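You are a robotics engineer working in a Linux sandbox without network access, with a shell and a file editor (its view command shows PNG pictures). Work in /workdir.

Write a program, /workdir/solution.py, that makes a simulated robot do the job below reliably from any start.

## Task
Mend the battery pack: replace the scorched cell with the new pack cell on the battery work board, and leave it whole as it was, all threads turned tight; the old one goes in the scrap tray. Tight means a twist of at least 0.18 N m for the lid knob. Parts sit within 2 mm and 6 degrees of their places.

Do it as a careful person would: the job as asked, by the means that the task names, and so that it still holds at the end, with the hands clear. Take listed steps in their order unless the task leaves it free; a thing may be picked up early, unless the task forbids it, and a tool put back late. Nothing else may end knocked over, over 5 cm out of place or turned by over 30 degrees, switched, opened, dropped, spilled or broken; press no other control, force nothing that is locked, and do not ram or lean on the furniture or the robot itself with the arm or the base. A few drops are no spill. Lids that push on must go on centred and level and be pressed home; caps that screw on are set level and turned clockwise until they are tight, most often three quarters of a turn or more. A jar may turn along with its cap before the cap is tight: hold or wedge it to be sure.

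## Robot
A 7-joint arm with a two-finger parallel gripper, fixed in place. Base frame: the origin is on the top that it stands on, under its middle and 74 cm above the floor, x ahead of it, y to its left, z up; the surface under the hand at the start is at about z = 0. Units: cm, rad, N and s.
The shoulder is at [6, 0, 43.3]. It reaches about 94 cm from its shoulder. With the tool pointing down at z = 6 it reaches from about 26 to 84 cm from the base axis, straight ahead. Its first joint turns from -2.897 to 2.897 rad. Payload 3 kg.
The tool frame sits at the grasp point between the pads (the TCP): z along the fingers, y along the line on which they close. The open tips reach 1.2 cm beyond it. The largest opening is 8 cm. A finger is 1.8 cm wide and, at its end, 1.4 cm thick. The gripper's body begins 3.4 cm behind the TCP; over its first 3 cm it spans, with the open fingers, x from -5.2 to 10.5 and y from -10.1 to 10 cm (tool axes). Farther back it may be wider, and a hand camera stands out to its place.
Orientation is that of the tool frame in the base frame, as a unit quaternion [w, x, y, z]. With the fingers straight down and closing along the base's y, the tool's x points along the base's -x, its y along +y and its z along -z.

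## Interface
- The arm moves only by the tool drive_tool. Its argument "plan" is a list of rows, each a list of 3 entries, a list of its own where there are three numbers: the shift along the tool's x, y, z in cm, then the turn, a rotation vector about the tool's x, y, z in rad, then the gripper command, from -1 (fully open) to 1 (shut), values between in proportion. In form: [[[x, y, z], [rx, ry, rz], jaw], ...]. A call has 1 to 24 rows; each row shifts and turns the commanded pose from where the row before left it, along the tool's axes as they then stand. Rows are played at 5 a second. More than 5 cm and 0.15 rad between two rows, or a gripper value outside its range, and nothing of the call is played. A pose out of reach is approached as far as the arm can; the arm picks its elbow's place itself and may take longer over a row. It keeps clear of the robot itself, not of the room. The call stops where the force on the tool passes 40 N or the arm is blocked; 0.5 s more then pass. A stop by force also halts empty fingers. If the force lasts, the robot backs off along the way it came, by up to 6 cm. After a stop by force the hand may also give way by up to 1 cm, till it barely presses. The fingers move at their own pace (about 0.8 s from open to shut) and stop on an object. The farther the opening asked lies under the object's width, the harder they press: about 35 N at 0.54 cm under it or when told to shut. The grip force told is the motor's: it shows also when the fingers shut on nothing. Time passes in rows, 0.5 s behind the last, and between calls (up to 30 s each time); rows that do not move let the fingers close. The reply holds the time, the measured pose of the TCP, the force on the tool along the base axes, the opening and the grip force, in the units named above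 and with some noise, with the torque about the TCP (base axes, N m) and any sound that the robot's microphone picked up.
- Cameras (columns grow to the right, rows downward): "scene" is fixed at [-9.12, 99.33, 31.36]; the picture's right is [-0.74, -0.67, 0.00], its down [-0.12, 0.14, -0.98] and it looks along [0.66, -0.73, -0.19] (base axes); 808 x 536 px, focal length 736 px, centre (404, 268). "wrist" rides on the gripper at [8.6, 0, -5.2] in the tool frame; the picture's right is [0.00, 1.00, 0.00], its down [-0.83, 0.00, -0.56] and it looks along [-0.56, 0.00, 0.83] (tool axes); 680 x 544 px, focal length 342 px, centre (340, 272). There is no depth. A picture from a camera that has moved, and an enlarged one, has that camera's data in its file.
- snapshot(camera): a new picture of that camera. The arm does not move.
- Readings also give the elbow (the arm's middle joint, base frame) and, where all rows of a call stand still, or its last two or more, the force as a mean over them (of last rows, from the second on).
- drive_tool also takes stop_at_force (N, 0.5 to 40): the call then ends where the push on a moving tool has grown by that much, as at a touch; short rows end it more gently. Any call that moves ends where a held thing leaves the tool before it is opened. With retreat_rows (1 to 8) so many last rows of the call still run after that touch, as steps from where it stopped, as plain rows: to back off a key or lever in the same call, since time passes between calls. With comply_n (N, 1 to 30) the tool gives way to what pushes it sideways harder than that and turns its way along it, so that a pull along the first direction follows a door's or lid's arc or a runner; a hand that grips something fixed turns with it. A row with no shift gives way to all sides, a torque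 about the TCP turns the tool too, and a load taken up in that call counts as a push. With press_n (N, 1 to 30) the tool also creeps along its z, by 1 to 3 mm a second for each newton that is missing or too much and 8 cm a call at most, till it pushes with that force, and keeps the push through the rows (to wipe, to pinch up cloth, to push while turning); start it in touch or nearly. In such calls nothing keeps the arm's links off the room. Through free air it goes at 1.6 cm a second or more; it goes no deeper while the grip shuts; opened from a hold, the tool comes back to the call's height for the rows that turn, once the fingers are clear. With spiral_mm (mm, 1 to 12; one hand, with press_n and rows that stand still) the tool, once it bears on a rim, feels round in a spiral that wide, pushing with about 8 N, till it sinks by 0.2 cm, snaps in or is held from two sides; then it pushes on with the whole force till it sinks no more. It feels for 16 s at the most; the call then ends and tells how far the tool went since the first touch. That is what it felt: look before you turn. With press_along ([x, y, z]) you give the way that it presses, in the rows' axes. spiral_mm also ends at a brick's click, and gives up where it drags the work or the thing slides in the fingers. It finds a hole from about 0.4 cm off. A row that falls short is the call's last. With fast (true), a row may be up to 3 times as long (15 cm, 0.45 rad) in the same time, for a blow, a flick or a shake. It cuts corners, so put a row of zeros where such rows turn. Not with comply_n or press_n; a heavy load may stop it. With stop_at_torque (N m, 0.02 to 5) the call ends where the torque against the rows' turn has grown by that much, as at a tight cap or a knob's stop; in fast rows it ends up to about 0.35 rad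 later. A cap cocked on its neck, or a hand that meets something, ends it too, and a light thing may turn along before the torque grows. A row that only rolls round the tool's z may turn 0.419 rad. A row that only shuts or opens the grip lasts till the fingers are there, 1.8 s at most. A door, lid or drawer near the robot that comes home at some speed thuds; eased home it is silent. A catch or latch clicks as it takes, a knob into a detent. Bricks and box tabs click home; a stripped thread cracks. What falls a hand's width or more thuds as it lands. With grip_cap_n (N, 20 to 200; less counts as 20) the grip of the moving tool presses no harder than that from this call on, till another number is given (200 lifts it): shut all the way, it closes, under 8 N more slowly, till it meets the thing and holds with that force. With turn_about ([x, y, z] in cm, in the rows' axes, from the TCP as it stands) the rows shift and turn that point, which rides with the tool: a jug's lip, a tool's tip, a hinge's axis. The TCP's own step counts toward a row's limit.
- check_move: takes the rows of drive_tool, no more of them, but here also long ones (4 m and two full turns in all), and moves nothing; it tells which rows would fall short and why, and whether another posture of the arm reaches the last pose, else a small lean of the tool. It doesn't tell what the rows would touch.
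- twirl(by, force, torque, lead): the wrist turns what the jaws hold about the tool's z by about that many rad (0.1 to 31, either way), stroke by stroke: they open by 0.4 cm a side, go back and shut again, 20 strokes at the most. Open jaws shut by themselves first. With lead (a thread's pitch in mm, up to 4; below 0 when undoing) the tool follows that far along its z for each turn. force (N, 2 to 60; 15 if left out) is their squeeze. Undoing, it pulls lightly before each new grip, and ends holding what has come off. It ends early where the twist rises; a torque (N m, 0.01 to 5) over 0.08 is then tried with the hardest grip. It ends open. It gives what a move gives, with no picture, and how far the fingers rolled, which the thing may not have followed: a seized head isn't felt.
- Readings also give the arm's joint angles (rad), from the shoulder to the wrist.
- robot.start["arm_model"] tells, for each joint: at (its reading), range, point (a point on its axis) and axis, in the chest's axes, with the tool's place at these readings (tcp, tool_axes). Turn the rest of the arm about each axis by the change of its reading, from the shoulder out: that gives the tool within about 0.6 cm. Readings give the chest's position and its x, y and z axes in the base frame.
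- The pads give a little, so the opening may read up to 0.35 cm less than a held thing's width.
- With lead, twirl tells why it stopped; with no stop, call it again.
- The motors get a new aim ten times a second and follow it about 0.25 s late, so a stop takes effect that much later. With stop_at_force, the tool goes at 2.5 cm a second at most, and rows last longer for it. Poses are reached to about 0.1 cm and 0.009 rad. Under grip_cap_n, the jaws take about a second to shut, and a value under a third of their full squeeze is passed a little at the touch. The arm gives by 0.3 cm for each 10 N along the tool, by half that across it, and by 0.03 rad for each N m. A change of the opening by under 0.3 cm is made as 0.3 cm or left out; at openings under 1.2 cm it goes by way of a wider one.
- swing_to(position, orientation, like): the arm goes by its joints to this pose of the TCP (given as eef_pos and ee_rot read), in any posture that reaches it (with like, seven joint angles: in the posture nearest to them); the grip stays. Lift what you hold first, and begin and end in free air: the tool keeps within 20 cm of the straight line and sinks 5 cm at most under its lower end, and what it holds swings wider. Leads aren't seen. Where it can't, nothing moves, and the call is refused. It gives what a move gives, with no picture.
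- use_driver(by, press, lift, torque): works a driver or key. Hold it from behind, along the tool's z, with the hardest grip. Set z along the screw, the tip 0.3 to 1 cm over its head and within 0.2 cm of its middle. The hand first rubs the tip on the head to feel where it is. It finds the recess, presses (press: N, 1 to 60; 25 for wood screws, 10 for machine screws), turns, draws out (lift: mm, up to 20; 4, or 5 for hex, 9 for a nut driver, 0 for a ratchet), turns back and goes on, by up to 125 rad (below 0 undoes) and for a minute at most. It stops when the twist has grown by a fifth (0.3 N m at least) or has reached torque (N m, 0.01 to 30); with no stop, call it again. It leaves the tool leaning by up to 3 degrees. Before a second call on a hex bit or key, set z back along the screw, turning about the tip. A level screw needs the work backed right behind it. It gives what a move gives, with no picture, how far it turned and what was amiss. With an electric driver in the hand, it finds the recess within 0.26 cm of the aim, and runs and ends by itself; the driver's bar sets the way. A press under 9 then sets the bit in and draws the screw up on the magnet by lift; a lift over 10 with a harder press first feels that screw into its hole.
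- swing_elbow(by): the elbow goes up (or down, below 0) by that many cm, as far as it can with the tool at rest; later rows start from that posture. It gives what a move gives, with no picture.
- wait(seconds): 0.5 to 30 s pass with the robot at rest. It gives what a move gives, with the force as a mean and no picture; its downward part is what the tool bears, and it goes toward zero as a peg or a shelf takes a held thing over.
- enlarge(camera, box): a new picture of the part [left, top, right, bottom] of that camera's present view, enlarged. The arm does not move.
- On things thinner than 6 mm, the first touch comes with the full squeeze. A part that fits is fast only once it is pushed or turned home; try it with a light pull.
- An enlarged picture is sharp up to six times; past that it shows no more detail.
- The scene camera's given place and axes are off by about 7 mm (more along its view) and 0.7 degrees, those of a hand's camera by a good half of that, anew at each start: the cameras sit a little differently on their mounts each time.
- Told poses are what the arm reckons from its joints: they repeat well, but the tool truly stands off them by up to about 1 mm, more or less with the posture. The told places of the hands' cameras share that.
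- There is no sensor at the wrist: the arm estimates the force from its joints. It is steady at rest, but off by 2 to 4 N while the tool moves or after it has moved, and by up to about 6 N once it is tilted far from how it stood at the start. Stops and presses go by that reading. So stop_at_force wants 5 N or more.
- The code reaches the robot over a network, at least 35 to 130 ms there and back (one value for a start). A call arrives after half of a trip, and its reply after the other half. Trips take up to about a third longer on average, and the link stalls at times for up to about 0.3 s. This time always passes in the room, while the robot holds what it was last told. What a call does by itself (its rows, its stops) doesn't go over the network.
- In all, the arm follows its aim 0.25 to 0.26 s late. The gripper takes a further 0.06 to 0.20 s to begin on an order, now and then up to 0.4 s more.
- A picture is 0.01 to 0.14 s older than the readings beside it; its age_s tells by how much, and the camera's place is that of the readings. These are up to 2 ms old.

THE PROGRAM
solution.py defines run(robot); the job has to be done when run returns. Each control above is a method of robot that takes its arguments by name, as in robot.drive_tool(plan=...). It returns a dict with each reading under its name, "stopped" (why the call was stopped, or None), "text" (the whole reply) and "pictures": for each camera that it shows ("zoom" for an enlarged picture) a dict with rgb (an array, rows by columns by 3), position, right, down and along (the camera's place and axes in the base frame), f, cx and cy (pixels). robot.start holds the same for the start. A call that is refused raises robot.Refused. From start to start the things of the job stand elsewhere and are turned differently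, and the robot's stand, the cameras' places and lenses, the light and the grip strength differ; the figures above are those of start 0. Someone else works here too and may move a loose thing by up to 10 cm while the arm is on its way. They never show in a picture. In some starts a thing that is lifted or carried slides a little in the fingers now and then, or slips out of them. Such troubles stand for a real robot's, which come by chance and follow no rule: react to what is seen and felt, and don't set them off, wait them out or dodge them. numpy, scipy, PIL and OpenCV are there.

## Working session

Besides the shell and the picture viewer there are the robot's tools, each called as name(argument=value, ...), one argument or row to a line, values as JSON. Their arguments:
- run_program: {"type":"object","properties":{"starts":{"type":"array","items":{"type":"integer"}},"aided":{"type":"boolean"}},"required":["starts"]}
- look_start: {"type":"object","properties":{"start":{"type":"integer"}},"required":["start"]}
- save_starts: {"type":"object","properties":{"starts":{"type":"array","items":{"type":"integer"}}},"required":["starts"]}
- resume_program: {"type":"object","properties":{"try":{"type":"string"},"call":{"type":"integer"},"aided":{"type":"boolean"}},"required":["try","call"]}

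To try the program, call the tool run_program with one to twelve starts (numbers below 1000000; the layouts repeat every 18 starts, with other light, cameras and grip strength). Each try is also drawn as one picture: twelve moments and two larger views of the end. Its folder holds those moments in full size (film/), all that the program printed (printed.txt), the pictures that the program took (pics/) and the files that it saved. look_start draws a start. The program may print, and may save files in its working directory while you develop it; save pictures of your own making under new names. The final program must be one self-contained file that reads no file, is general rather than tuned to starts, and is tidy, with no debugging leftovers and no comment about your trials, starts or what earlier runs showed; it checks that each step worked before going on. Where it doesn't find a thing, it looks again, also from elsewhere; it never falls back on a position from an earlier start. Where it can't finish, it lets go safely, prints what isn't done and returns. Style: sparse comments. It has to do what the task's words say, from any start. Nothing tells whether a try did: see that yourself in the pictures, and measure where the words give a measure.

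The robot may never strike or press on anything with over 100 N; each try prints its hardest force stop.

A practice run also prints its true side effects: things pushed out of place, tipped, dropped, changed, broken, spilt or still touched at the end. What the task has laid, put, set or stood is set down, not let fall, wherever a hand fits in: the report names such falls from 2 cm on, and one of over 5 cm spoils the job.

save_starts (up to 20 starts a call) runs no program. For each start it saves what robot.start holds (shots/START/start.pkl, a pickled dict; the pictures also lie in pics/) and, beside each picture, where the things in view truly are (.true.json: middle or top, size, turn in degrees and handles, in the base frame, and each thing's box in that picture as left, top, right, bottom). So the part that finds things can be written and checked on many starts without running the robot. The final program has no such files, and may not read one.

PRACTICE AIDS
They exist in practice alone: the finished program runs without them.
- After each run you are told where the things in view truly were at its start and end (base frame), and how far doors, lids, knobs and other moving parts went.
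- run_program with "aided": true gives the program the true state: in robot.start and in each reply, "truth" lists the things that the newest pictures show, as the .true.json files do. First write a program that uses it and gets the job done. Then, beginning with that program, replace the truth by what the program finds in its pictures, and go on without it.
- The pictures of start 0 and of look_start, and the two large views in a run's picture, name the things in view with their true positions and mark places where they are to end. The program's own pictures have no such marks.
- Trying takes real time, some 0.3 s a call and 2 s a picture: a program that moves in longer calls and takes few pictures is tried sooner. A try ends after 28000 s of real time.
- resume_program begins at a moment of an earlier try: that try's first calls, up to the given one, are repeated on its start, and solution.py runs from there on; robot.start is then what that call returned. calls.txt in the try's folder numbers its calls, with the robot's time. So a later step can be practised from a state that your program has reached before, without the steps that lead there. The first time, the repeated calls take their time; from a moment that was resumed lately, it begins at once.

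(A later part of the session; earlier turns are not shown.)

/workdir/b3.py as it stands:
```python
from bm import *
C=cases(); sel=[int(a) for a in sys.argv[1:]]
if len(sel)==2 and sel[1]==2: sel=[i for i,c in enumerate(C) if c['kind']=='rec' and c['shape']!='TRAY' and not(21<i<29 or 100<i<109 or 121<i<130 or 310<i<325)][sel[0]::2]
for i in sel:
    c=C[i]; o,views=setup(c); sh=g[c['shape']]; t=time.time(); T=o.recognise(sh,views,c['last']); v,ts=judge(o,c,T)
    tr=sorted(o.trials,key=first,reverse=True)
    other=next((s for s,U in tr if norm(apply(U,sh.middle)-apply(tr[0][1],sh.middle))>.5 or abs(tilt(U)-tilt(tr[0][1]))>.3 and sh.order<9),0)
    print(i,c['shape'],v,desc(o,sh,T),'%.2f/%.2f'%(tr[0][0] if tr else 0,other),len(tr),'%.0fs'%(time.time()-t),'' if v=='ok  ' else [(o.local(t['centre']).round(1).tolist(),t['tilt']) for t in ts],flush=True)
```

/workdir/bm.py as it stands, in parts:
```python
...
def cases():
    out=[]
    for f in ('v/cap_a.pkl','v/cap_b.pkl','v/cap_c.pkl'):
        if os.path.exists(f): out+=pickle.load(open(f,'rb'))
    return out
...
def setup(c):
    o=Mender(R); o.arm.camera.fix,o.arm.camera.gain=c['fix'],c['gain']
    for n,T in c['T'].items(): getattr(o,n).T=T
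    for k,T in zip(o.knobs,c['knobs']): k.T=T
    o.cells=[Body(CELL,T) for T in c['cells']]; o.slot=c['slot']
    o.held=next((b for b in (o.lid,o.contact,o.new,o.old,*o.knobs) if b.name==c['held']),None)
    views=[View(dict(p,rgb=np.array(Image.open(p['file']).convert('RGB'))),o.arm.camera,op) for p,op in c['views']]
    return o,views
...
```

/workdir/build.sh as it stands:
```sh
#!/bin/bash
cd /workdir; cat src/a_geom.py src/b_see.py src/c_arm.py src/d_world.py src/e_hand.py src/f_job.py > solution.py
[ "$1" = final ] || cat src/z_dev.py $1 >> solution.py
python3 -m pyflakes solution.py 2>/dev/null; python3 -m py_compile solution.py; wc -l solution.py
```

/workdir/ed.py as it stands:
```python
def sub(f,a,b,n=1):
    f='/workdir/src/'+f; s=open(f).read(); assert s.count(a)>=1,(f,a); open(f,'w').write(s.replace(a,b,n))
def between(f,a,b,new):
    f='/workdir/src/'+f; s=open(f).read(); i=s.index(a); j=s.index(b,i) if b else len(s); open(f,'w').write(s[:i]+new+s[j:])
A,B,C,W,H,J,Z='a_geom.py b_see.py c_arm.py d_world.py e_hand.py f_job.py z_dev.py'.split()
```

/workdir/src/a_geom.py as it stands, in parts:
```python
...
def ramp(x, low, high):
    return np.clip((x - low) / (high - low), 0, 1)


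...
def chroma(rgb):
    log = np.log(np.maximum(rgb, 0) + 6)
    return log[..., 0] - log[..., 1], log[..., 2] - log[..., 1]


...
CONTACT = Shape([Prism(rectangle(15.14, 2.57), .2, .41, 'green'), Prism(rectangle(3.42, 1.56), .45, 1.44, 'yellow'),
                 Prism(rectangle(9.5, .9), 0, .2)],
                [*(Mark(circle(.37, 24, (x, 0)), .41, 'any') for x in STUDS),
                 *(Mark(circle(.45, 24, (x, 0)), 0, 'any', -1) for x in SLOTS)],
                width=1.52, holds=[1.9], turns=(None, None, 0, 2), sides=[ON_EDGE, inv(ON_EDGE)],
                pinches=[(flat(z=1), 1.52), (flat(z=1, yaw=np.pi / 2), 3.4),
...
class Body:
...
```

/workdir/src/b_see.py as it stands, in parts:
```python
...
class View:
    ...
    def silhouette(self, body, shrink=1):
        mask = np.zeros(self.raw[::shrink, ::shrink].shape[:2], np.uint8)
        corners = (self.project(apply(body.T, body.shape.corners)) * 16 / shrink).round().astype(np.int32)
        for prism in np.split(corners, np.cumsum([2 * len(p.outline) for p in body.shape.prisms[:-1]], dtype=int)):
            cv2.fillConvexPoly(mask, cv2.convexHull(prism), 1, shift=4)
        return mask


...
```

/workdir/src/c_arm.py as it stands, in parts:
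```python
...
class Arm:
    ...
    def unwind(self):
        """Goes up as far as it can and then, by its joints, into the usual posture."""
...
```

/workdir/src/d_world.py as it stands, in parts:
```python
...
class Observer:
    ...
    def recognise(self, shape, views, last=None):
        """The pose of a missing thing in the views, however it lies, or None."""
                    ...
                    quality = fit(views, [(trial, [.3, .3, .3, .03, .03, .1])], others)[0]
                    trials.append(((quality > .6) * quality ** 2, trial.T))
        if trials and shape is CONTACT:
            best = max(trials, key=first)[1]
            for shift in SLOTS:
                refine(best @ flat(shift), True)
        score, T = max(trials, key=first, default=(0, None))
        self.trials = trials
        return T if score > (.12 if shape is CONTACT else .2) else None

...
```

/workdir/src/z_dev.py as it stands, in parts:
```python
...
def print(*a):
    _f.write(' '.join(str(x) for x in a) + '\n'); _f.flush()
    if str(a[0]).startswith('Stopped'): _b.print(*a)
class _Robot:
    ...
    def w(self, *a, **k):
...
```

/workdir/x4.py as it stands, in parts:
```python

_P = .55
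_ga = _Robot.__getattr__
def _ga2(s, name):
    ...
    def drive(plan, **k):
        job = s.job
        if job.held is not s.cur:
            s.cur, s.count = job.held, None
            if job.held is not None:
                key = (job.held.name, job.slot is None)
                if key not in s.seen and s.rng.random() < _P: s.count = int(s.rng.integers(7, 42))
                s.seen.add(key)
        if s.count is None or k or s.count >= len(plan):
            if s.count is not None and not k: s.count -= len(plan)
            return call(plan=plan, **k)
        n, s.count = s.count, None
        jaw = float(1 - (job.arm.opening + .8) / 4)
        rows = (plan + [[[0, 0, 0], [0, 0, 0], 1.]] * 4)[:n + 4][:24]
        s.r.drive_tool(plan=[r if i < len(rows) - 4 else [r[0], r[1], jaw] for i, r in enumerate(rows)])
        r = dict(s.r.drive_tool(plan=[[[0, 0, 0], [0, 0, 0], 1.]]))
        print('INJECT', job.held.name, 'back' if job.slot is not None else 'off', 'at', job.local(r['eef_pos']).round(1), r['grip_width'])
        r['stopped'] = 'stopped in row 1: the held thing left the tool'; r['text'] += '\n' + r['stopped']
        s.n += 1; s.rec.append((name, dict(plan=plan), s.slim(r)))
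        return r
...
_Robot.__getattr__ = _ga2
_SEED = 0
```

```bash
cd /workdir; cat > b8.py <<'E'
from bm import *
C=cases(); K={}; ims=[]
for i,j in ((392,390),(382,390),(405,406),(172,172),(211,211)):
    if j not in K: o,views=setup(C[j]); K[j]=o.recognise(CONTACT,views,C[j]['last'])
    T=K[j]; o,views=setup(C[i]); out=[]
    for v in views:
        m=cv2.erode(v.silhouette(Body(CONTACT,T),1),np.ones((3,3)))>0
        rgb=cv2.blur(v.rgb,(3,3))[m]; u,w=chroma(rgb); k=rgb[:,0]<np.percentile(rgb[:,0],60)
        out.append('u %s v %s G %3.0f'%(np.percentile(u[k],[10,50,90]).round(2),np.percentile(w[k],[10,50,90]).round(2),np.median(rgb[k,1])))
    print(i,*out,sep='\n   ')
E
python3 b8.py; grep -n "'green'" src/*.py
```

```text
392
   u [-0.34 -0.13  0.15] v [-0.84 -0.45 -0.32] G  86
   u [-0.46 -0.13  0.01] v [-0.69 -0.46 -0.4 ] G  75
   u [-0.44 -0.34 -0.26] v [-0.65 -0.54 -0.51] G  55
382
   u [-0.22  0.05  0.2 ] v [-0.78 -0.41 -0.34] G  71
   u [-0.45 -0.14  0.12] v [-0.77 -0.44 -0.38] G  77
   u [-0.4  -0.17 -0.06] v [-0.62 -0.47 -0.4 ] G  67
405
   u [-0.6  -0.41 -0.29] v [-0.6  -0.53 -0.44] G  54
   u [-0.28 -0.11  0.17] v [-0.88 -0.43 -0.24] G  65
   u [-0.4  -0.04  0.2 ] v [-0.85 -0.44 -0.34] G  66
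172
   u [-0.86 -0.66 -0.14] v [-0.58 -0.49 -0.38] G  77
   u [-0.88 -0.7  -0.12] v [-0.6  -0.52 -0.39] G  76
   u [-0.91 -0.81 -0.19] v [-0.6  -0.52 -0.42] G  68
211
   u [-0.95 -0.84 -0.38] v [-0.59 -0.54 -0.37] G  79
   u [-0.92 -0.73 -0.15] v [-0.61 -0.53 -0.29] G  73
   u [-0.96 -0.84 -0.31] v [-0.6  -0.54 -0.33] G  80
src/a_geom.py:96:    'green': lambda u, v: ramp(u, -.3, -.6) * ramp(v, .1, -.1),
src/a_geom.py:239:CONTACT = Shape([Prism(rectangle(15.14, 2.57), .2, .41, 'green'), Prism(rectangle(3.42, 1.56), .45, 1.44, 'yellow'),
```

```bash
cd /workdir; sed -n '/^def observe/,/^def fit/p' src/b_see.py
```

```text
def observe(view, body, others, reach):
    """Rows of model point, pixel found, normal and weight, and the number of points in sight."""
    rgb, clear, T = view.rgb, view.clear(), body.T
    eye = apply(inv(T), view.T[:3, 3])
    rows, expected = [np.zeros((0, 8))], 0
    for part in (*body.shape.prisms, *body.shape.marks):
        edge = part.contour(eye) if part.colour else ()
        if len(edge):
            edge = edge[in_sight(view, clear, apply(T, edge[:, :3]), others, part)
                        & in_sight(view, clear, apply(T, edge[:, :3]), [body] * isinstance(part, Prism), part)]
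        if not len(edge):
            continue
        uv, ahead, out = (view.project(apply(T, edge[:, :3] + d)) for d in (0, .02 * edge[:, 3:6], .02 * edge[:, 6:]))
        normal = unit(ahead - uv)[:, ::-1] * [-1, 1]
        normal *= np.sign(((out - uv) * normal).sum(1))[:, None]
        scale = view.f / np.median(norm(edge[:, :3] - eye, axis=1))
        if body.shape is KNOB and isinstance(part, Prism):
            outer = sample(view.silhouette(body), uv + (.15 * scale + 1) * normal) == 0
            edge, uv, normal = edge[outer], uv[outer], normal[outer]
            if not len(edge):
                continue
        span = min(reach, .2) if isinstance(part, Mark) else reach
        offset, weight = trace(rgb, uv, normal, part.colour, max(1.5, span * scale))
        rows.append(np.c_[edge[:, :3], uv + offset[:, None] * normal, normal, weight])
        expected += len(edge)
    for point in body.shape.screws:
        if in_sight(view, clear, apply(T, point + lift(circle(.5, 6), .05)), [body, *others]).all():
            uv, weight = find_screw(view, rgb.mean(2), T, point, min(reach + .1, .45))
            rows.append(np.array([[*point, *uv, *normal, weight] for normal in np.eye(2)] * 12))
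            expected += 24
    return np.vstack(rows), expected


def fit(views, loose, others=(), reaches=(.5, .25, .12, .06), camera_slack=None):
```

```bash
cd /workdir; sed -n '/^def trace/,/^def find_screw/p' src/b_see.py | head -50; python3 - <<'E'
from ed import *
sub(A,"'green': lambda u, v: ramp(u, -.3, -.6) * ramp(v, .1, -.1),","'green': lambda u, v: ramp(u + v, -.4, -.7) * ramp(u, .05, -.1) * ramp(v, .1, -.1),")
E
python3 b3.py 382 383 385 390 392 405 406 410 430 450 455 > v/o0.txt & python3 b3.py 80 99 100 142 172 211 221 258 284 335; wait; cat v/o0.txt
```

```text
def trace(rgb, uv, normal, colour, reach):
    """Looks along each normal for the edge of that colour; gives its offset and how clear it is."""
    steps = np.arange(-np.ceil(reach) - 4.5, np.ceil(reach) + 3.1, .5)
    line = uv[:, None] + steps[:, None] * normal[:, None]
    profile = sum(sample(rgb, line + k * normal[:, None, ::-1] * [-1, 1]) for k in (-1, 0, 1)) / 3
    deep, profile, steps = profile[:, :-11], profile[:, 3:], steps[3:]
    inside, outside = (profile[:, :-8] + profile[:, 1:-7]) / 2, (profile[:, 8:] + profile[:, 7:-1]) / 2
    slope = norm(profile[:, 5:-3] - profile[:, 3:-5], axis=2)
    steps = steps[4:-4]
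    ratio = np.log((inside.sum(2) + 20) / (outside.sum(2) + 20))
    if colour in COLOURS:
        contrast = .5 * ramp(np.abs(ratio), .15, .4) * (colour == 'grey')
        gate = np.maximum(share(inside, colour), .7 * share(deep, colour))
        gate *= np.maximum(1 - share(outside, colour), contrast)
    else:
        gate = ramp({'dark': -ratio, 'light': ratio, 'any': np.abs(ratio)}[colour], .04, .2)
    score = np.sqrt(slope) * gate * np.exp(-.5 * (steps / (.7 * reach + .5)) ** 2)
    best = score.argmax(1)
    rows = np.arange(len(uv))
    peak = np.maximum(slope - .4 * slope[rows, best, None], 0) * (np.abs(steps - steps[best, None]) <= 1.5) + 1e-9
    return (peak * steps).sum(1) / peak.sum(1), gate[rows, best] * ramp(slope[rows, best], 3, 12)


def find_screw(view, grey, T, point, reach):
80 CONTACT ok   none 0.00/0.00 7 1s 
99 CONTACT ok   [ 1.1 -6.5  0.8] 176 0.64/0.42 37 10s 
100 CONTACT ok   [ 1.1 -6.5  0.9] 176 0.71/0.48 37 8s 
142 CONTACT ok   [ -1.  -11.6   0.9] 176 0.79/0.45 36 7s 
172 CONTACT ok   [-11.2  -7.2   0.7] 0 0.65/0.18 38 9s 
211 CONTACT ok   [-0.1  0.   9.5] 0 0.80/0.26 31 8s 
221 CONTACT ok   [-21.1 -10.4   0.7] 0 0.72/0.13 38 8s 
258 CONTACT ok   [-19.9 -12.3   0.7] 0 0.61/0.08 22 6s 
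284 CONTACT ok   [-17.4 -17.7   0.7] 0 0.83/0.15 38 9s 
335 CONTACT ok   [-19.  -15.1   0.7] 0 0.91/0.18 34 8s 
382 CONTACT ok   [-0.  -7.2  1.1] 113 0.45/0.18 39 8s 
383 CONTACT ok   [-0.  -7.1  1.1] 113 0.80/0.26 39 8s 
385 CONTACT ok   [-0.  -7.2  1.1] 113 0.70/0.28 39 9s 
390 CONTACT ok   [-0.  -7.1  1.1] 113 0.98/0.50 37 8s 
392 CONTACT ok   [-0.  -7.1  1.1] 113 0.67/0.26 39 9s 
405 CONTACT ok   [-11.7  -5.3   2.4] 97 0.62/0.31 38 7s 
406 CONTACT ok   [-11.7  -5.3   2.5] 99 0.49/0.22 38 7s 
410 CONTACT ok   [-11.7  -5.3   2.5] 100 0.48/0.21 38 7s 
430 CONTACT ok   [-6.5 -9.2  1.1] 113 0.38/0.31 39 8s 
450 CONTACT ok   [-6.4 -9.2  1.1] 113 0.67/0.26 36 8s 
455 CONTACT ok   [-6.4 -9.2  1.1] 113 0.65/0.22 34 8s 
```

```bash
cd /workdir; python3 - <<'E'
from ed import *
sub(W,"        return T if score > (.12 if shape is CONTACT else .2) else None","        return T if score > .2 else None")
E
tail -5 runs/018_start6/calls.txt | cut -c1-200
cat > x6.py <<'E'

def run(robot):
    arm = Arm(robot); arm.jaw = 1 - robot.start['grip_width'] / 4
    _b.print(robot.start['eef_pos'], robot.start['joint angles'])
    arm.unwind()
    _b.print(arm.reply['text'])
E
./build.sh x6.py
```

```text
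180 296.1 s drive_tool
181 297.9 s drive_tool
182 297.9 s snapshot
183 302.1 s drive_tool
184 303.0 s drive_tool
1860 solution.py
```

resume_program(
  try="018_start6",
  call=183,
  aided=true,
)

```text
start 6: the program ran to its end; ended at 308 s after 2 calls; force stops 0; side effects: none; picture: runs/019_start6/film.png
truly, at the start (base frame, cm): pack cell middle [50.6, 16.9, 5.4], turned 45.0 degrees; pack cell middle [52.1, 18.4, 5.4], turned 45.0 degrees; pack cell middle [53.6, 19.9, 5.4], turned 45.0 degrees; pack cell middle [54.5, 30.3, 4.7], turned -109.0 degrees; pack cell middle [56.6, 23.0, 5.4], turned 45.0 degrees; pack lid middle [53.6, 19.9, 9.6], turned 45.0 degrees; lid knob middle [48.8, 15.1, 11.4], turned 45.0 degrees; lid knob middle [58.4, 24.7, 11.4], turned 45.0 degrees; scorched cell middle [55.1, 21.5, 5.4], turned 45.0 degrees; scrap top [67.5, 35.0, 1.8], turned 45.0 degrees; battery pack leaflet middle [34.1, 40.1, 13.3], turned 40.0 degrees; battery work board middle [50.1, 23.5, 1.6], turned 45.0 degrees; cell case middle [53.6, 19.9, 6.4], turned 45.0 degrees
truly, at the end (base frame, cm): pack cell middle [50.6, 16.9, 5.5], turned 45.0 degrees; pack cell middle [52.1, 18.4, 5.5], turned 45.0 degrees; pack cell middle [53.7, 20.0, 5.5], turned 45.0 degrees; pack cell middle [54.5, 30.3, 4.7], turned -109.0 degrees; pack cell middle [56.7, 23.0, 5.5], turned 45.0 degrees; contact board middle [33.9, 7.2, 2.2], turned 135.0 degrees; pack lid middle [51.6, -0.6, 1.1], turned 90.0 degrees; lid knob middle [59.3, 2.7, 0.8], turned -1.0 degrees; lid knob middle [67.9, 13.8, 0.8], turned 75.0 degrees; scorched cell middle [55.2, 21.5, 5.5], turned 45.0 degrees; scrap top [67.5, 35.0, 1.8], turned 45.0 degrees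; cell case middle [53.6, 20.0, 6.4], turned 45.0 degrees; battery work board middle [50.1, 23.5, 1.6], turned 45.0 degrees; battery pack leaflet middle [34.1, 40.1, 13.3], turned 40.0 degrees
[46.4, 15.9, 16.43] [0.574, 0.597, -0.271, 1.998, -2.857, -0.569, 0.038]
time: 307.6
eef_pos: [47.85, 16.52, 43.27]
ee_rot: [0.001, -0.549, 0.836, -0.002]
force: [1.8, -2.2, -0.6]
ft_torque: [0.14, -0.03, 0.0]
grip_width: 2.91
grip_force: 0.1
joint angles: [0.393, -0.293, -0.016, 2.388, -0.007, 1.045, -0.782]
elbow: [4.88, -0.6, 75.9]
chest position: [-0.0, 0.01, 43.29]
chest axes: [[1.0, 0.0, 0.0], [0.0, 1.0, 0.0], [0.0, 0.0, 1.0]]
```

```bash
cd /workdir; for r in runs/0*; do [ -f $r/log.txt ] || continue; grep -n "left the tool" $r/log.txt | grep -v INJECT | cut -d: -f1 | while read n; do echo "== $r: $(sed -n "1,${n}p" $r/log.txt | grep '<< seize' | tail -1 | cut -c1-60)"; sed -n "1,${n}p" $r/log.txt | grep '^#.*drive' | tail -3 | sed 's/ e \[.*q7 [-0-9.]*//' | cut -c1-150; done; done 2>/dev/null | head -60
```

```text
== runs/009_start7: << seize contact board True [-0.    0.02  8.7   0.08  0.  ] 
#122 218.6 drive 2  [-0.04  0.1  10.43] w-0.39 
#124 221.1 drive 9  [-0.12  0.11 13.99] w-0.39 
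#125 223.5 drive 19  [-13.3   -9.32  13.99] w-0.08 heard: thud | stopped in row 8: the held thing left the tool; the commanded pose is now the measure
== runs/012_start5: << seize contact board True [-20.92   5.92   1.4   45.5    0
#204 353.2 drive 2  [-21.03   5.85   3.32] w0.83 
#206 354.8 drive 4  [-21.03   5.85   4.26] w0.83 
#207 356.3 drive 17  [-21.1    5.84  12.09] w0.83 stopped in row 5: the held thing left the tool; the commanded pose is now the measured one
== runs/013_start35: << seize new cell True [-25.02   4.02   2.31  90.04  90.  ] 
#88 155.6 drive 2  [-25.05  -2.19   3.19] w-1.19 
#90 157.1 drive 4  [-25.    -2.19   4.19] w-1.20 
#91 158.8 drive 24  [-25.02  -2.14   9.78] w-1.19 stopped in row 6: the held thing left the tool; the commanded pose is now the measured one
== runs/015_start13: << seize new cell True [-24.57   3.36   1.4   -8.88   0.62] 
#220 332.9 drive 2  [-24.6    3.41   7.44] w-0.30 
#222 334.4 drive 4  [-24.57   3.41   8.43] w-0.30 
#223 335.9 drive 20  [-24.65   3.49  15.  ] w-0.30 stopped in row 5: the held thing left the tool; the commanded pose is now the measured one
== runs/015_start13: << seize contact board True [-19.86 -12.21  -0.    44.56   0
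#290 426.4 drive 14 {'stop_at_force': 10} [-19.92 -12.18   1.9 ] w0.83 
#291 427.6 drive 2  [-19.92 -12.17   1.91] w0.83 
#293 429.2 drive 4  [-19.9  -12.22   2.89] w0.83 stopped in row 4: the held thing left the tool; the commanded pose is now the measured one
== runs/017_start14: << seize lid True [ -1.35 -19.03   2.17 179.9  180.  ] cpu 0
#183 331.1 drive 2  [ -7.02 -19.08   1.99] w-1.25 
#185 332.7 drive 4  [ -7.   -19.07   2.98] w-1.26 
#186 334.7 drive 24  [ -7.04 -19.04  11.37] w-1.38 stopped in row 5: the held thing left the tool; the commanded pose is now the measured one
== runs/018_start13: << seize contact board True [-0.06  0.08  8.7  -0.34  0.  ] 
#167 260.8 drive 1  [-0.14  0.13 10.65] w-0.36 
#168 262.1 drive 2  [-0.14  0.12 10.65] w-0.36 
#170 264.2 drive 8  [-0.12  0.09 13.88] w-0.36 stopped in row 7: the held thing left the tool; the commanded pose is now the measured one
== runs/018_start2: << seize contact board True [  -6.95    9.47    2.84 -159.22
#364 588.5 drive 5 {'stop_at_force': 12} [-25.02  10.61  14.09] w2.15 
#365 590.1 drive 5 {'stop_at_force': 8} [-25.02  10.59  13.33] w2.16 
#366 593.8 drive 24 {'stop_at_force': 20} [-24.95   3.26  10.75] w2.11 stopped in row 15: the held thing left the tool; the commanded pose is now the 
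== runs/018_start4: << seize new cell True [-13.92 -20.     0.   -15.26   0.63] 
#321 542.0 drive 2  [-13.96 -19.95   6.07] w-0.03 
#323 543.5 drive 4  [-13.96 -19.91   7.1 ] w-0.03 
#324 544.8 drive 18  [-13.97 -19.89  12.97] w-0.03 stopped in row 4: the held thing left the tool; the commanded pose is now the measured one
```

```bash
cd /workdir; sed -i 's/^_P = .55/_P = .35/; s/s.rng.random() < _P: s.count = int(s.rng.integers(7, 42))/s.rng.random() < (.7 if job.held is job.contact else _P): s.count = int(s.rng.integers(7, 26))/; s/^_SEED = 0/_SEED = 1/' x4.py; ./build.sh x4.py
```

```text
1885 solution.py
```

run_program(
  starts=[100,101,102,103,104,105,106,107,114,115],
  aided=true,
)

```text
start 100: the program ran to its end; ended at 1104 s after 726 calls; force stops 0; side effects: none; picture: runs/020_start100/film.png
truly, at the start (base frame, cm): pack cell middle [61.2, 13.4, 5.4], turned 45.0 degrees; pack cell middle [62.7, 14.9, 5.4], turned 45.0 degrees; pack cell middle [64.2, 16.4, 5.4], turned 45.0 degrees; pack cell middle [57.0, 0.3, 3.3], turned 19.0 degrees; pack cell middle [67.2, 19.4, 5.4], turned 45.0 degrees; pack lid middle [64.2, 16.4, 9.6], turned 45.0 degrees; lid knob middle [59.4, 11.6, 11.4], turned 45.0 degrees; lid knob middle [69.0, 21.2, 11.4], turned 45.0 degrees; scorched cell middle [65.7, 17.9, 5.4], turned 45.0 degrees; scrap top [74.1, 29.8, 1.8], turned 116.0 degrees; battery pack leaflet middle [44.8, 37.1, 13.3], turned 39.0 degrees; battery work board middle [60.7, 19.9, 1.6], turned 45.0 degrees
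truly, at the end (base frame, cm): pack cell middle [61.2, 13.4, 5.5], turned 45.0 degrees; pack cell middle [62.7, 14.9, 5.5], turned 45.0 degrees; pack cell middle [64.2, 16.4, 5.4], turned 45.0 degrees; pack cell middle [65.8, 17.9, 5.4], turned 27.0 degrees; pack cell middle [67.3, 19.4, 5.4], turned 44.0 degrees; pack lid middle [64.2, 16.5, 9.6], turned 44.0 degrees; lid knob middle [59.4, 11.7, 11.5], turned -173.0 degrees; lid knob middle [69.1, 21.2, 11.4], turned -166.0 degrees; scorched cell middle [74.0, 29.8, 5.1], turned 18.0 degrees; scrap top [74.1, 29.8, 1.8], turned 116.0 degrees; cell case middle [64.2, 16.4, 6.4], turned 45.0 degrees; scrap tray middle [74.1, 29.8, 2.5], turned 116.0 degrees; battery work board middle [60.7, 19.9, 1.6], turned 45.0 degrees; battery pack leaflet middle [44.8, 37.1, 13.3], turned 39.0 degrees

start 101: the program ran to its end; ended at 1230 s after 715 calls; force stops 0; side effects: none; picture: runs/020_start101/film.png
truly, at the start (base frame, cm): pack cell middle [61.2, 13.4, 5.4], turned 45.0 degrees; pack cell middle [62.7, 14.9, 5.4], turned 45.0 degrees; pack cell middle [64.2, 16.4, 5.4], turned 45.0 degrees; pack cell middle [45.3, -2.1, 4.7], turned -101.0 degrees; pack cell middle [67.2, 19.5, 5.4], turned 45.0 degrees; pack lid middle [64.2, 16.4, 9.6], turned 45.0 degrees; lid knob middle [59.4, 11.6, 11.4], turned 45.0 degrees; lid knob middle [69.0, 21.2, 11.4], turned 45.0 degrees; scorched cell middle [65.7, 17.9, 5.4], turned 45.0 degrees; scrap top [78.1, 31.5, 1.8], turned 45.0 degrees; battery pack leaflet middle [43.4, 34.3, 13.3], turned 40.0 degrees
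truly, at the end (base frame, cm): pack cell middle [61.2, 13.3, 5.5], turned 45.0 degrees; pack cell middle [62.7, 14.8, 5.5], turned 45.0 degrees; pack cell middle [64.2, 16.4, 5.5], turned 45.0 degrees; pack cell middle [65.7, 17.9, 5.5], turned -86.0 degrees; pack cell middle [67.2, 19.4, 5.5], turned 45.0 degrees; pack lid middle [64.3, 16.3, 9.6], turned 45.0 degrees; lid knob middle [59.4, 11.6, 11.5], turned 73.0 degrees; lid knob middle [76.4, 16.1, 0.8], turned 49.0 degrees; scorched cell middle [75.4, 29.1, 5.1], turned 90.0 degrees; scrap top [78.1, 31.5, 1.8], turned 45.0 degrees; cell case middle [64.2, 16.4, 6.4], turned 45.0 degrees; scrap tray middle [78.1, 31.5, 2.5], turned 45.0 degrees; battery work board middle [60.7, 20.0, 1.6], turned 45.0 degrees; battery pack leaflet middle [43.4, 34.3, 13.3], turned 40.0 degrees
Stopped: repeated attempts failed. Not done: screw on the second lid knob; tighten the second lid knob; tighten the first lid knob

start 102: the program ran to its end; ended at 1062 s after 692 calls; force stops 0; side effects: none; picture: runs/020_start102/film.png
truly, at the start (base frame, cm): pack cell middle [61.2, 6.3, 5.4], turned 45.0 degrees; pack cell middle [62.7, 7.8, 5.4], turned 45.0 degrees; pack cell middle [64.2, 9.4, 5.4], turned 45.0 degrees; pack cell middle [54.9, -0.6, 4.7], turned 101.0 degrees; pack cell middle [67.2, 12.4, 5.4], turned 45.0 degrees; pack lid middle [64.2, 9.4, 9.6], turned 45.0 degrees; lid knob middle [59.4, 4.5, 11.4], turned 45.0 degrees; lid knob middle [69.0, 14.2, 11.4], turned 45.0 degrees; scorched cell middle [65.7, 10.9, 5.4], turned 45.0 degrees; scrap top [78.1, 24.4, 1.8], turned 45.0 degrees; grey work t-shirt middle [20.9, -39.6, 4.4], its own corners (two of the hem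, then the upper outer ends) [[28.1, -45.7, 0.3], [18.9, -40.2, 0.2], [35.7, -36.2, 1.2], [21.6, -48.7, 0.1]], the middle of its top edge [15.4, -29.6, 0.5], 12% lying open
truly, at the end (base frame, cm): pack cell middle [61.2, 6.4, 5.5], turned 45.0 degrees; pack cell middle [62.7, 7.9, 5.5], turned 45.0 degrees; pack cell middle [64.2, 9.4, 5.4], turned 45.0 degrees; pack cell middle [65.7, 10.9, 5.4], turned 103.0 degrees; pack cell middle [67.3, 12.4, 5.4], turned 44.0 degrees; pack lid middle [64.2, 9.4, 9.6], turned 44.0 degrees; lid knob middle [59.4, 4.6, 11.4], turned -180.0 degrees; lid knob middle [69.1, 14.1, 11.4], turned 146.0 degrees; scorched cell middle [78.2, 24.3, 5.1], turned 46.0 degrees; scrap top [78.1, 24.4, 1.8], turned 45.0 degrees; cell case middle [64.2, 9.4, 6.4], turned 45.0 degrees; battery work board middle [60.7, 12.9, 1.6], turned 45.0 degrees; scrap tray middle [78.1, 24.4, 2.5], turned 45.0 degrees; battery pack leaflet middle [45.0, 29.8, 13.3], turned 47.0 degrees

start 103: the program ran to its end; ended at 508 s after 257 calls; force stops 0; side effects: none; picture: runs/020_start103/film.png
truly, at the start (base frame, cm): pack cell middle [57.6, 16.9, 5.4], turned 45.0 degrees; pack cell middle [59.1, 18.4, 5.4], turned 45.0 degrees; pack cell middle [60.7, 20.0, 5.4], turned 45.0 degrees; pack cell middle [40.9, 5.0, 4.7], turned -21.0 degrees; pack cell middle [63.7, 23.0, 5.4], turned 45.0 degrees; pack lid middle [60.7, 20.0, 9.6], turned 45.0 degrees; lid knob middle [55.9, 15.2, 11.4], turned 45.0 degrees; lid knob middle [65.5, 24.8, 11.4], turned 45.0 degrees; scorched cell middle [62.2, 21.5, 5.4], turned 45.0 degrees; scrap top [74.6, 35.0, 1.8], turned 45.0 degrees; battery pack leaflet middle [41.1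, 39.8, 13.3], turned 45.0 degrees
truly, at the end (base frame, cm): pack cell middle [57.6, 16.9, 5.5], turned 45.0 degrees; pack cell middle [59.1, 18.4, 5.5], turned 45.0 degrees; pack cell middle [60.7, 19.9, 5.5], turned 46.0 degrees; pack cell middle [40.9, 5.0, 4.7], turned -21.0 degrees; pack cell middle [63.7, 22.9, 5.4], turned 45.0 degrees; pack lid middle [60.6, 19.9, 9.7], turned 45.0 degrees; lid knob middle [57.6, 11.4, 2.3], turned 114.0 degrees; lid knob middle [65.5, 24.7, 11.4], turned 45.0 degrees; scorched cell middle [62.2, 21.4, 5.5], turned 45.0 degrees; scrap top [74.6, 35.0, 1.8], turned 45.0 degrees; cell case middle [60.7, 19.9, 6.4], turned 45.0 degrees; battery work board middle [57.1, 23.5, 1.6], turned 45.0 degrees; battery pack leaflet middle [41.1, 39.8, 13.3], turned 45.0 degrees; scrap tray middle [74.6, 35.0, 2.5], turned 45.0 degrees
Stopped: repeated attempts failed. Not done: take off the first lid knob; take off the second lid knob; take off the lid; take off the contact board; tell which cell is scorched; put the scorched cell in the tray; put the new cell in; put back the contact board; put back the lid; screw on the first lid knob; screw on the second lid knob; tighten the second lid knob; tighten the first lid knob

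start 104: the program ran to its end; ended at 1152 s after 648 calls; force stops 0; side effects: none; picture: runs/020_start104/film.png
truly, at the start (base frame, cm): pack cell middle [54.1, 6.3, 5.4], turned 45.0 degrees; pack cell middle [55.6, 7.8, 5.4], turned 45.0 degrees; pack cell middle [57.1, 9.4, 5.4], turned 45.0 degrees; pack cell middle [46.3, -6.3, 4.7], turned -125.0 degrees; pack cell middle [60.2, 12.4, 5.4], turned 45.0 degrees; pack lid middle [57.1, 9.4, 9.6], turned 45.0 degrees; lid knob middle [52.3, 4.5, 11.4], turned 45.0 degrees; lid knob middle [61.9, 14.2, 11.4], turned 45.0 degrees; scorched cell middle [58.6, 10.9, 5.4], turned 45.0 degrees; scrap top [71.1, 24.4, 1.8], turned 45.0 degrees; battery pack leaflet middle [35.2, 27.8, 13.3], turned 38.0 degrees; battery work board middle [53.6, 12.9, 1.6], turned 45.0 degrees
truly, at the end (base frame, cm): pack cell middle [54.1, 6.3, 5.5], turned 46.0 degrees; pack cell middle [55.6, 7.8, 5.5], turned 46.0 degrees; pack cell middle [57.2, 9.4, 5.5], turned 46.0 degrees; pack cell middle [65.1, 6.3, 1.6], turned -110.0 degrees; pack cell middle [60.2, 12.4, 5.5], turned 46.0 degrees; contact board middle [71.4, -2.0, 0.8], turned 45.0 degrees; pack lid middle [75.5, -8.2, 1.1], turned 44.0 degrees; lid knob middle [60.1, -3.6, 0.8], turned 91.0 degrees; lid knob middle [69.5, 5.1, 0.8], turned 98.0 degrees; scorched cell middle [71.5, 24.8, 5.1], turned 56.0 degrees; scrap top [71.1, 24.4, 1.8], turned 45.0 degrees; cell case middle [57.1, 9.4, 6.4], turned 45.0 degrees; battery work board middle [53.6, 12.9, 1.6], turned 45.0 degrees; scrap tray middle [71.1, 24.4, 2.5], turned 45.0 degrees
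Stopped: repeated attempts failed. Not done: put the new cell in; put back the contact board; put back the lid; screw on the first lid knob; screw on the second lid knob; tighten the second lid knob; tighten the first lid knob

start 105: the program ran to its end; ended at 968 s after 636 calls; force stops 0; side effects: none; picture: runs/020_start105/film.png
truly, at the start (base frame, cm): pack cell middle [37.7, -33.8, 5.4], turned 0.0 degrees; pack cell middle [39.8, -33.8, 5.4], turned 0.0 degrees; pack cell middle [42.0, -33.8, 5.4], turned 0.0 degrees; pack cell middle [17.5, -42.5, 0.9], turned 3.0 degrees; pack cell middle [46.3, -33.8, 5.4], turned 0.0 degrees; pack lid middle [42.0, -33.8, 9.6], turned 0.0 degrees; lid knob middle [35.2, -33.8, 11.4], turned 0.0 degrees; lid knob middle [48.8, -33.8, 11.4], turned 0.0 degrees; scorched cell middle [44.1, -33.8, 5.4], turned 0.0 degrees; scrap top [58.4, -32.4, 1.8], turned 100.0 degrees; cell case middle [42.0, -33.8, 6.4], turned 0.0 degrees
truly, at the end (base frame, cm): pack cell middle [37.7, -33.8, 5.5], turned 0.0 degrees; pack cell middle [39.9, -33.8, 5.5], turned 0.0 degrees; pack cell middle [42.0, -33.8, 5.4], turned 0.0 degrees; pack cell middle [44.2, -33.8, 5.4], turned 29.0 degrees; pack cell middle [46.3, -33.8, 5.4], turned -1.0 degrees; pack lid middle [42.1, -33.8, 9.6], turned -1.0 degrees; lid knob middle [35.2, -33.7, 11.4], turned 136.0 degrees; lid knob middle [48.8, -33.9, 11.4], turned 152.0 degrees; scorched cell middle [58.3, -32.5, 5.1], turned 55.0 degrees; scrap top [58.4, -32.4, 1.8], turned 100.0 degrees; cell case middle [42.0, -33.8, 6.4], turned -1.0 degrees; scrap tray middle [58.4, -32.4, 2.5], turned 100.0 degrees; battery work board middle [42.0, -28.8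, 1.6], turned 0.0 degrees; battery pack leaflet middle [42.0, -8.0, 13.3], turned 0.0 degrees

start 106: the program ran to its end; ended at 842 s after 538 calls; force stops 0; side effects: bp contacts on the floor; picture: runs/020_start106/film.png
truly, at the start (base frame, cm): pack cell middle [50.9, -15.8, 0.9], turned -117.0 degrees; pack lid middle [60.7, 5.8, 9.6], turned 45.0 degrees; lid knob middle [55.9, 1.0, 11.4], turned 45.0 degrees; lid knob middle [65.5, 10.6, 11.4], turned 45.0 degrees; scrap top [74.6, 20.9, 1.8], turned 45.0 degrees; grey work t-shirt middle [17.4, -43.2, 4.4], its own corners (two of the hem, then the upper outer ends) [[24.6, -49.2, 0.3], [15.3, -43.8, 0.2], [32.2, -39.8, 1.2], [18.0, -52.3, 0.1]], the middle of its top edge [11.8, -33.1, 0.5], 12% lying open
truly, at the end (base frame, cm): pack cell middle [57.7, 2.7, 5.5], turned 46.0 degrees; pack cell middle [59.1, 4.3, 5.5], turned 46.0 degrees; pack cell middle [60.7, 5.8, 5.5], turned 46.0 degrees; pack cell middle [62.2, 7.4, 5.5], turned 62.0 degrees; pack cell middle [63.7, 8.9, 5.5], turned 45.0 degrees; pack lid middle [57.2, -21.7, 1.1], turned 45.0 degrees; lid knob middle [62.1, -5.4, 0.8], turned 90.0 degrees; lid knob middle [74.0, 5.3, 0.8], turned 91.0 degrees; scorched cell middle [74.3, 21.1, 5.1], turned 61.0 degrees; scrap top [74.6, 20.9, 1.8], turned 45.0 degrees; scrap tray middle [74.6, 20.9, 2.5], turned 45.0 degrees; cell case middle [60.7, 5.8, 6.4], turned 46.0 degrees; battery work board middle [57.1, 9.4, 1.6], turned 45.0 degrees; battery pack leaflet middle [39.6, 24.5, 13.3], turned 51.0 degrees
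Stopped: the contact board was not found. Not done: put back the contact board; put back the lid; screw on the first lid knob; screw on the second lid knob; tighten the second lid knob; tighten the first lid knob

start 107: the program ran to its end; ended at 1015 s after 576 calls; force stops 0; side effects: none; picture: runs/020_start107/film.png
truly, at the start (base frame, cm): pack cell middle [61.2, 6.3, 5.4], turned 45.0 degrees; pack cell middle [62.7, 7.8, 5.4], turned 45.0 degrees; pack cell middle [64.2, 9.4, 5.4], turned 45.0 degrees; pack cell middle [53.4, -4.9, 4.7], turned 30.0 degrees; pack cell middle [67.2, 12.4, 5.4], turned 45.0 degrees; pack lid middle [64.2, 9.4, 9.6], turned 45.0 degrees; lid knob middle [59.4, 4.5, 11.4], turned 45.0 degrees; lid knob middle [69.0, 14.2, 11.4], turned 45.0 degrees; scorched cell middle [65.7, 10.9, 5.4], turned 45.0 degrees; scrap top [78.1, 24.4, 1.8], turned 45.0 degrees; grey work t-shirt middle [20.9, -39.6, 4.4], its own corners (two of the hem, then the upper outer ends) [[28.1, -45.7, 0.3], [18.9, -40.2, 0.2], [35.7, -36.2, 1.2], [21.6, -48.7, 0.1]], the middle of its top edge [15.4, -29.6, 0.5], 12% lying open
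truly, at the end (base frame, cm): pack cell middle [61.2, 6.3, 5.5], turned 46.0 degrees; pack cell middle [62.7, 7.8, 5.5], turned 46.0 degrees; pack cell middle [64.2, 9.3, 5.5], turned 46.0 degrees; pack cell middle [65.7, 10.9, 5.5], turned -35.0 degrees; pack cell middle [67.2, 12.4, 5.5], turned 45.0 degrees; contact board middle [67.9, 3.0, 0.8], turned 51.0 degrees; pack lid middle [77.8, -4.0, 1.1], turned 45.0 degrees; lid knob middle [65.9, -4.7, 0.8], turned 135.0 degrees; lid knob middle [76.4, 7.3, 0.8], turned 90.0 degrees; scorched cell middle [77.1, 23.1, 5.1], turned 50.0 degrees; scrap top [78.1, 24.4, 1.8], turned 45.0 degrees; cell case middle [64.2, 9.4, 6.4], turned 45.0 degrees; battery work board middle [60.7, 12.9, 1.6], turned 45.0 degrees; scrap tray middle [78.1, 24.4, 2.5], turned 45.0 degrees; battery pack leaflet middle [43.9, 28.2, 13.3], turned 50.0 degrees
Stopped: repeated attempts failed. Not done: put back the contact board; put back the lid; screw on the first lid knob; screw on the second lid knob; tighten the second lid knob; tighten the first lid knob

start 114: the program ran to its end; ended at 1031 s after 577 calls; force stops 0; side effects: none; picture: runs/020_start114/film.png
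truly, at the start (base frame, cm): pack cell middle [50.5, 16.9, 5.4], turned 45.0 degrees; pack cell middle [52.1, 18.4, 5.4], turned 45.0 degrees; pack cell middle [53.6, 20.0, 5.4], turned 45.0 degrees; pack cell middle [54.5, 30.4, 4.7], turned -109.0 degrees; pack cell middle [56.6, 23.0, 5.4], turned 45.0 degrees; pack lid middle [53.6, 20.0, 9.6], turned 45.0 degrees; lid knob middle [48.8, 15.1, 11.4], turned 45.0 degrees; lid knob middle [58.4, 24.8, 11.4], turned 45.0 degrees; scorched cell middle [55.1, 21.5, 5.4], turned 45.0 degrees; scrap top [67.5, 35.0, 1.8], turned 45.0 degrees; cell case middle [53.6, 20.0, 6.4], turned 45.0 degrees; battery work board middle [50.1, 23.5, 1.6], turned 45.0 degrees
truly, at the end (base frame, cm): 
Stopped: repeated attempts failed. Not done: put back the contact board; put back the lid; screw on the first lid knob; screw on the second lid knob; tighten the second lid knob; tighten the first lid knob

start 115: the program ran to its end; ended at 568 s after 277 calls; force stops 0; side effects: none; picture: runs/020_start115/film.png
truly, at the start (base frame, cm): pack cell middle [50.6, 16.9, 5.4], turned 45.0 degrees; pack cell middle [52.1, 18.4, 5.4], turned 45.0 degrees; pack cell middle [53.6, 19.9, 5.4], turned 45.0 degrees; pack cell middle [56.8, 9.4, 3.3], turned -126.0 degrees; pack lid middle [53.6, 19.9, 9.6], turned 45.0 degrees; lid knob middle [48.8, 15.1, 11.4], turned 45.0 degrees; lid knob middle [58.4, 24.7, 11.4], turned 45.0 degrees; scrap top [67.5, 35.0, 1.8], turned 45.0 degrees; cell case middle [53.6, 19.9, 6.4], turned 45.0 degrees; battery work board middle [50.1, 23.5, 1.6], turned 45.0 degrees; battery pack leaflet middle [33.3, 39.7, 13.3], turned 50.0 degrees
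truly, at the end (base frame, cm): pack cell middle [50.5, 16.9, 5.5], turned 45.0 degrees; pack cell middle [53.6, 19.9, 5.5], turned 45.0 degrees; pack cell middle [56.8, 9.4, 3.3], turned -126.0 degrees; pack lid middle [53.6, 19.9, 9.6], turned 45.0 degrees; lid knob middle [66.3, 14.3, 0.8], turned 90.0 degrees; lid knob middle [63.5, 24.3, 2.8], turned -116.0 degrees; scrap top [67.5, 35.0, 1.8], turned 45.0 degrees; cell case middle [53.6, 19.9, 6.4], turned 45.0 degrees; scrap tray middle [67.5, 35.0, 2.5], turned 45.0 degrees; battery work board middle [50.1, 23.5, 1.6], turned 45.0 degrees; battery pack leaflet middle [33.3, 39.7, 13.3], turned 50.0 degrees
Stopped: repeated attempts failed. Not done: take off the second lid knob; take off the lid; take off the contact board; tell which cell is scorched; put the scorched cell in the tray; put the new cell in; put back the contact board; put back the lid; screw on the first lid knob; screw on the second lid knob; tighten the second lid knob; tighten the first lid knob
```

```bash
cd /workdir; for s in 101 103 104 106 107 114 115; do echo "== $s"; python3 ev.py 020_start$s | grep -n "INJECT\|REAL\|search\|nudge\|rearrange" | cut -d: -f2- | cut -c1-130 | awk '{k=$2" "$3" "$4" "$5; if (c[k]++<3) print}' | tail -14; done; cat ev.py | head -30
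```

```text
== 101
24 search scrap tray [20.63 0.81 1.4 0.07 0.]  T: 20.4,0.9,2.5/0
29 search new cell [-26.55 0.24 1.4 -44.86 0.]  T: -26.5,0.2,4.7/0
111 INJECT second lid knob off at [5.8 -6.8 14.2] 0.0
128 search second lid knob [12.38 -9.07 0. 13.64 0.]  T: -8.1,-11.1,0.8/0; 12.3,-9.1,0.8/0
201 INJECT scorched cell back at [2. 0. 15.2] 0.0
217 search scorched cell [2.1 0.02 2.22 2.03 0.56]  T: 2.,0.,5.5/0
431 rearrange second lid knob False [12.38 -9.07 0. 13.64 0.]
445 search second lid knob [12.34 -9.06 0. 13.34 0.]  T: -6.9,-0.,11.5/0; 12.3,-9.1,0.8/0
451 rearrange second lid knob False [12.34 -9.06 0. 13.34 0.]
459 search second lid knob [12.35 -9.06 0. 148.4 0.]  T: -6.9,-0.,11.5/0; 12.3,-9.1,0.8/0
465 rearrange second lid knob False [12.35 -9.06 0. 148.4 0.]
694 INJECT second lid knob back at [7.7 -4.9 14.2] 0.0
== 103
25 search scrap tray [20.6 0.79 1.4 -0.29 0.]  T: 20.5,0.5,2.5/0
30 search new cell [-24.62 3.42 1.4 -45.22 0.]  T: -24.6,3.3,4.7/0
63 INJECT first lid knob off at [-9.3 -6.4 14.2] 0.0
79 search first lid knob [-8.23 -3.44 1.71 112.65 34.54]  T: -8.3,-4.,2.3/32; 6.7,-0.3,11.4/0
79 rearrange first lid knob False [-8.23 -3.44 1.71 112.65 34.54]
93 search first lid knob [-8.17 -3.49 1.77 31.3 33.35]  T: -8.3,-4.,2.3/32; 6.7,-0.3,11.4/0
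93 rearrange first lid knob False [-8.17 -3.49 1.77 31.3 33.35]
107 search first lid knob [-8.19 -3.48 1.73 31.11 33.35]  T: -8.3,-4.,2.3/32; 6.7,-0.3,11.4/0
107 rearrange first lid knob False [-8.19 -3.48 1.73 31.11 33.35]
== 104
278 rearrange new cell False [2.45 -11.04 0.91 71.84 75.75]
304 search new cell [2.5 -10.97 0.89 68.93 75.94]  T: 3.5,-7.7,1.6/76
308 rearrange new cell False [2.5 -10.97 0.89 68.93 75.94]
335 search new cell [2.5 -11. 0.88 66.3 75.78]  T: 3.5,-7.7,1.6/76
366 search new cell [2.49 -11. 0.92 70.06 75.8]  T: 3.5,-7.7,1.6/76
398 search new cell [2.51 -10.92 0.88 69.08 75.87]  T: 3.5,-7.7,1.6/76
429 search new cell [2.48 -10.94 0.87 66.91 75.82]  T: 3.5,-7.7,1.6/76
460 search new cell [2.49 -10.98 0.9 67.6 75.64]  T: 3.5,-7.7,1.6/76
491 search new cell [2.52 -10.95 0.86 69.08 75.83]  T: 3.5,-7.7,1.6/76
522 search new cell [2.47 -11.03 0.92 68.13 75.8]  T: 3.5,-7.7,1.6/76
552 search new cell [2.52 -10.83 0.87 68.74 76.04]  T: 3.5,-7.7,1.6/76
584 search new cell [2.49 -10.99 0.9 69.35 75.8]  T: 3.5,-7.7,1.6/76
614 search new cell [2.51 -10.96 0.86 66.42 75.62]  T: 3.5,-7.7,1.6/76
645 search new cell [2.48 -10.91 0.85 65.16 75.7]  T: 3.5,-7.7,1.6/76
== 106
23 search scrap tray [20.62 0.8 1.4 0.03 0.]  T: 20.5,0.7,2.5/0
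34 search new cell [-23.18 -5.15 0.91 -71.9 90.]  T: -22.3,-8.3,0.9/90
65 INJECT first lid knob off at [-6.9 0. 14.2] 0.0
81 search first lid knob [-6.78 0.07 11.12 20.46 0.28]  T: -6.9,0.1,11.8/0; 6.7,-0.1,11.4/0
195 INJECT contact board off at [-26.7 -15.4 15.1] 0.0
211 search contact board [-18.68 -23.6 1.44 -132.12 180.]  T: -18.8,-23.6,0.8/180
234 INJECT scorched cell back at [2.2 -0.1 15.2] 0.0
244 search scorched cell [2.19 0.02 2.19 -1.32 0.21]  T: 2.1,0.,5.5/0
296 rearrange new cell True [-23.89 -2.16 1.4 135.1 0.]
357 INJECT contact board back at [-31.8 -37.6 13.7] 0.0
433 INJECT lid back at [-21.3 -16.9 4.] 0.0
450 search lid [-14.32 -16.86 0. 0.08 0.]  T: -14.4,-16.9,1.1/0
== 107
231 search scorched cell [17.23 0.65 1.8 24.94 0.]  T: 17.2,0.6,5.1/0
263 search scrap tray [20.52 0.77 1.4 0.03 0.]  T: 20.4,0.8,2.5/0
325 INJECT contact board back at [0. 0. 14.2] 0.0
342 search contact board [-1.9 -7.08 1.55 -173.73 176.95]  T: -1.9,-7.1,0.8/178
346 rearrange contact board False [-1.9 -7.08 1.55 -173.73 176.95]
354 search contact board [-1.93 -7.05 1.59 -173.64 177.71]  T: -1.9,-7.1,0.8/178
360 rearrange contact board False [-1.93 -7.05 1.59 -173.64 177.71]
373 search contact board [-1.93 -7.07 1.61 -173.68 177.88]  T: -1.9,-7.1,0.8/178
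379 rearrange contact board False [-1.93 -7.07 1.61 -173.68 177.88]
394 search contact board [-1.93 -7.06 1.58 -173.67 177.87]  T: -1.9,-7.1,0.8/178
449 search contact board [-1.92 -7.07 1.6 -173.62 177.66]  T: -1.9,-7.1,0.8/178
463 search contact board [-1.92 -7.06 1.58 -173.68 177.83]  T: -1.9,-7.1,0.8/178
497 search contact board [-1.94 -7.06 1.6 -173.66 177.75]  T: -1.9,-7.1,0.8/178
516 search contact board [-1.92 -7.06 1.6 -173.67 177.8]  T: -1.9,-7.1,0.8/178
== 114
235 INJECT new cell back at [2. 0.2 12.5] 0.0
257 search new cell [2.07 -0.05 2.23 2.04 0.76]  T: 8.,6.8,4.7/0
311 rearrange contact board False [-3.73 -9.27 1.44 172.89 180.]
325 search contact board [-3.75 -9.28 1.44 172.95 180.]  T: 
330 rearrange contact board False [-3.75 -9.28 1.44 172.95 180.]
344 search contact board [-3.75 -9.29 1.44 172.95 180.]  T: 
350 rearrange contact board False [-3.75 -9.29 1.44 172.95 180.]
363 search contact board [-3.76 -9.3 1.44 172.97 180.]  T: 
383 search contact board [-3.76 -9.28 1.44 172.94 180.]  T: 
402 search contact board [-3.75 -9.3 1.44 172.98 180.]  T: 
421 search contact board [-3.76 -9.29 1.44 172.96 180.]  T: 
478 search contact board [-3.74 -9.29 1.44 172.95 180.]  T: 
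497 search contact board [-3.77 -9.28 1.44 172.94 180.]  T: 
554 search contact board [-3.74 -9.29 1.44 172.9 180.]  T: 
== 115
21 search scrap tray [20.57 0.79 1.4 -0.08 0.]  T: 20.5,0.9,2.5/0
27 search new cell [-5.24 -9.68 0. -44.91 0.]  T: -5.1,-9.7,3.3/0
110 INJECT second lid knob off at [10.6 -7.3 14.3] 0.0
127 search second lid knob [10.33 -4.58 2.78 109.13 89.27]  T: 5.,-12.9,0.8/0; 10.1,-3.8,2.8/90
127 rearrange second lid knob False [10.33 -4.58 2.78 109.13 89.27]
141 search second lid knob [10.31 -4.58 2.79 109.39 90.18]  T: 5.,-12.9,0.8/0; 10.1,-3.8,2.8/90
141 rearrange second lid knob False [10.31 -4.58 2.79 109.39 90.18]
149 search second lid knob [10.32 -4.58 2.78 109.34 89.19]  T: 5.,-12.9,0.8/0; 10.1,-3.8,2.8/90
149 rearrange second lid knob False [10.32 -4.58 2.78 109.34 89.19]
import sys,re
run=sys.argv[1]; pat=sys.argv[2] if len(sys.argv)>2 else r'INJECT|left the tool|<< (search|take|sits|rearrange|lower_on|set_down|comes_off|screw_on|tighten)|Stopped|Traceback|Error'
n=0; last=None
L=open(f'/workdir/runs/{run}/log.txt').read().split('\n')
for i,l in enumerate(L):
    m=re.match(r'#(\d+)',l)
    if m: n=int(m.group(1))
    if re.search(pat,l):
        l=re.sub(r' +',' ',l.replace('np.float64','').replace('array','')).replace('[ ','[').replace('<< ','').replace(' ]',']')
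        l=re.sub(r' cpu [\d.]+','',l)
        if l.startswith('#'): l='REAL SLIP '+l[:50]
        if l.startswith('search') and L[i+1].startswith('TRUTH'):
            nm=[k for k in('knob','pack lid','contact','scorched','pack cell','tray') if k.split()[-1] in l]
            ts=re.findall(r"\('([^']*)', array\(\[([^\]]*)\]\), (\w+)\)",L[i+1])
            l+='  T: '+'; '.join(re.sub(r' +','',p)+'/'+t for a,p,t in ts if nm and nm[0] in a and not(a=='pack cell' and re.sub(r' +','',p).endswith(('5.5','5.4'))))
        print(n,l[:170])
```

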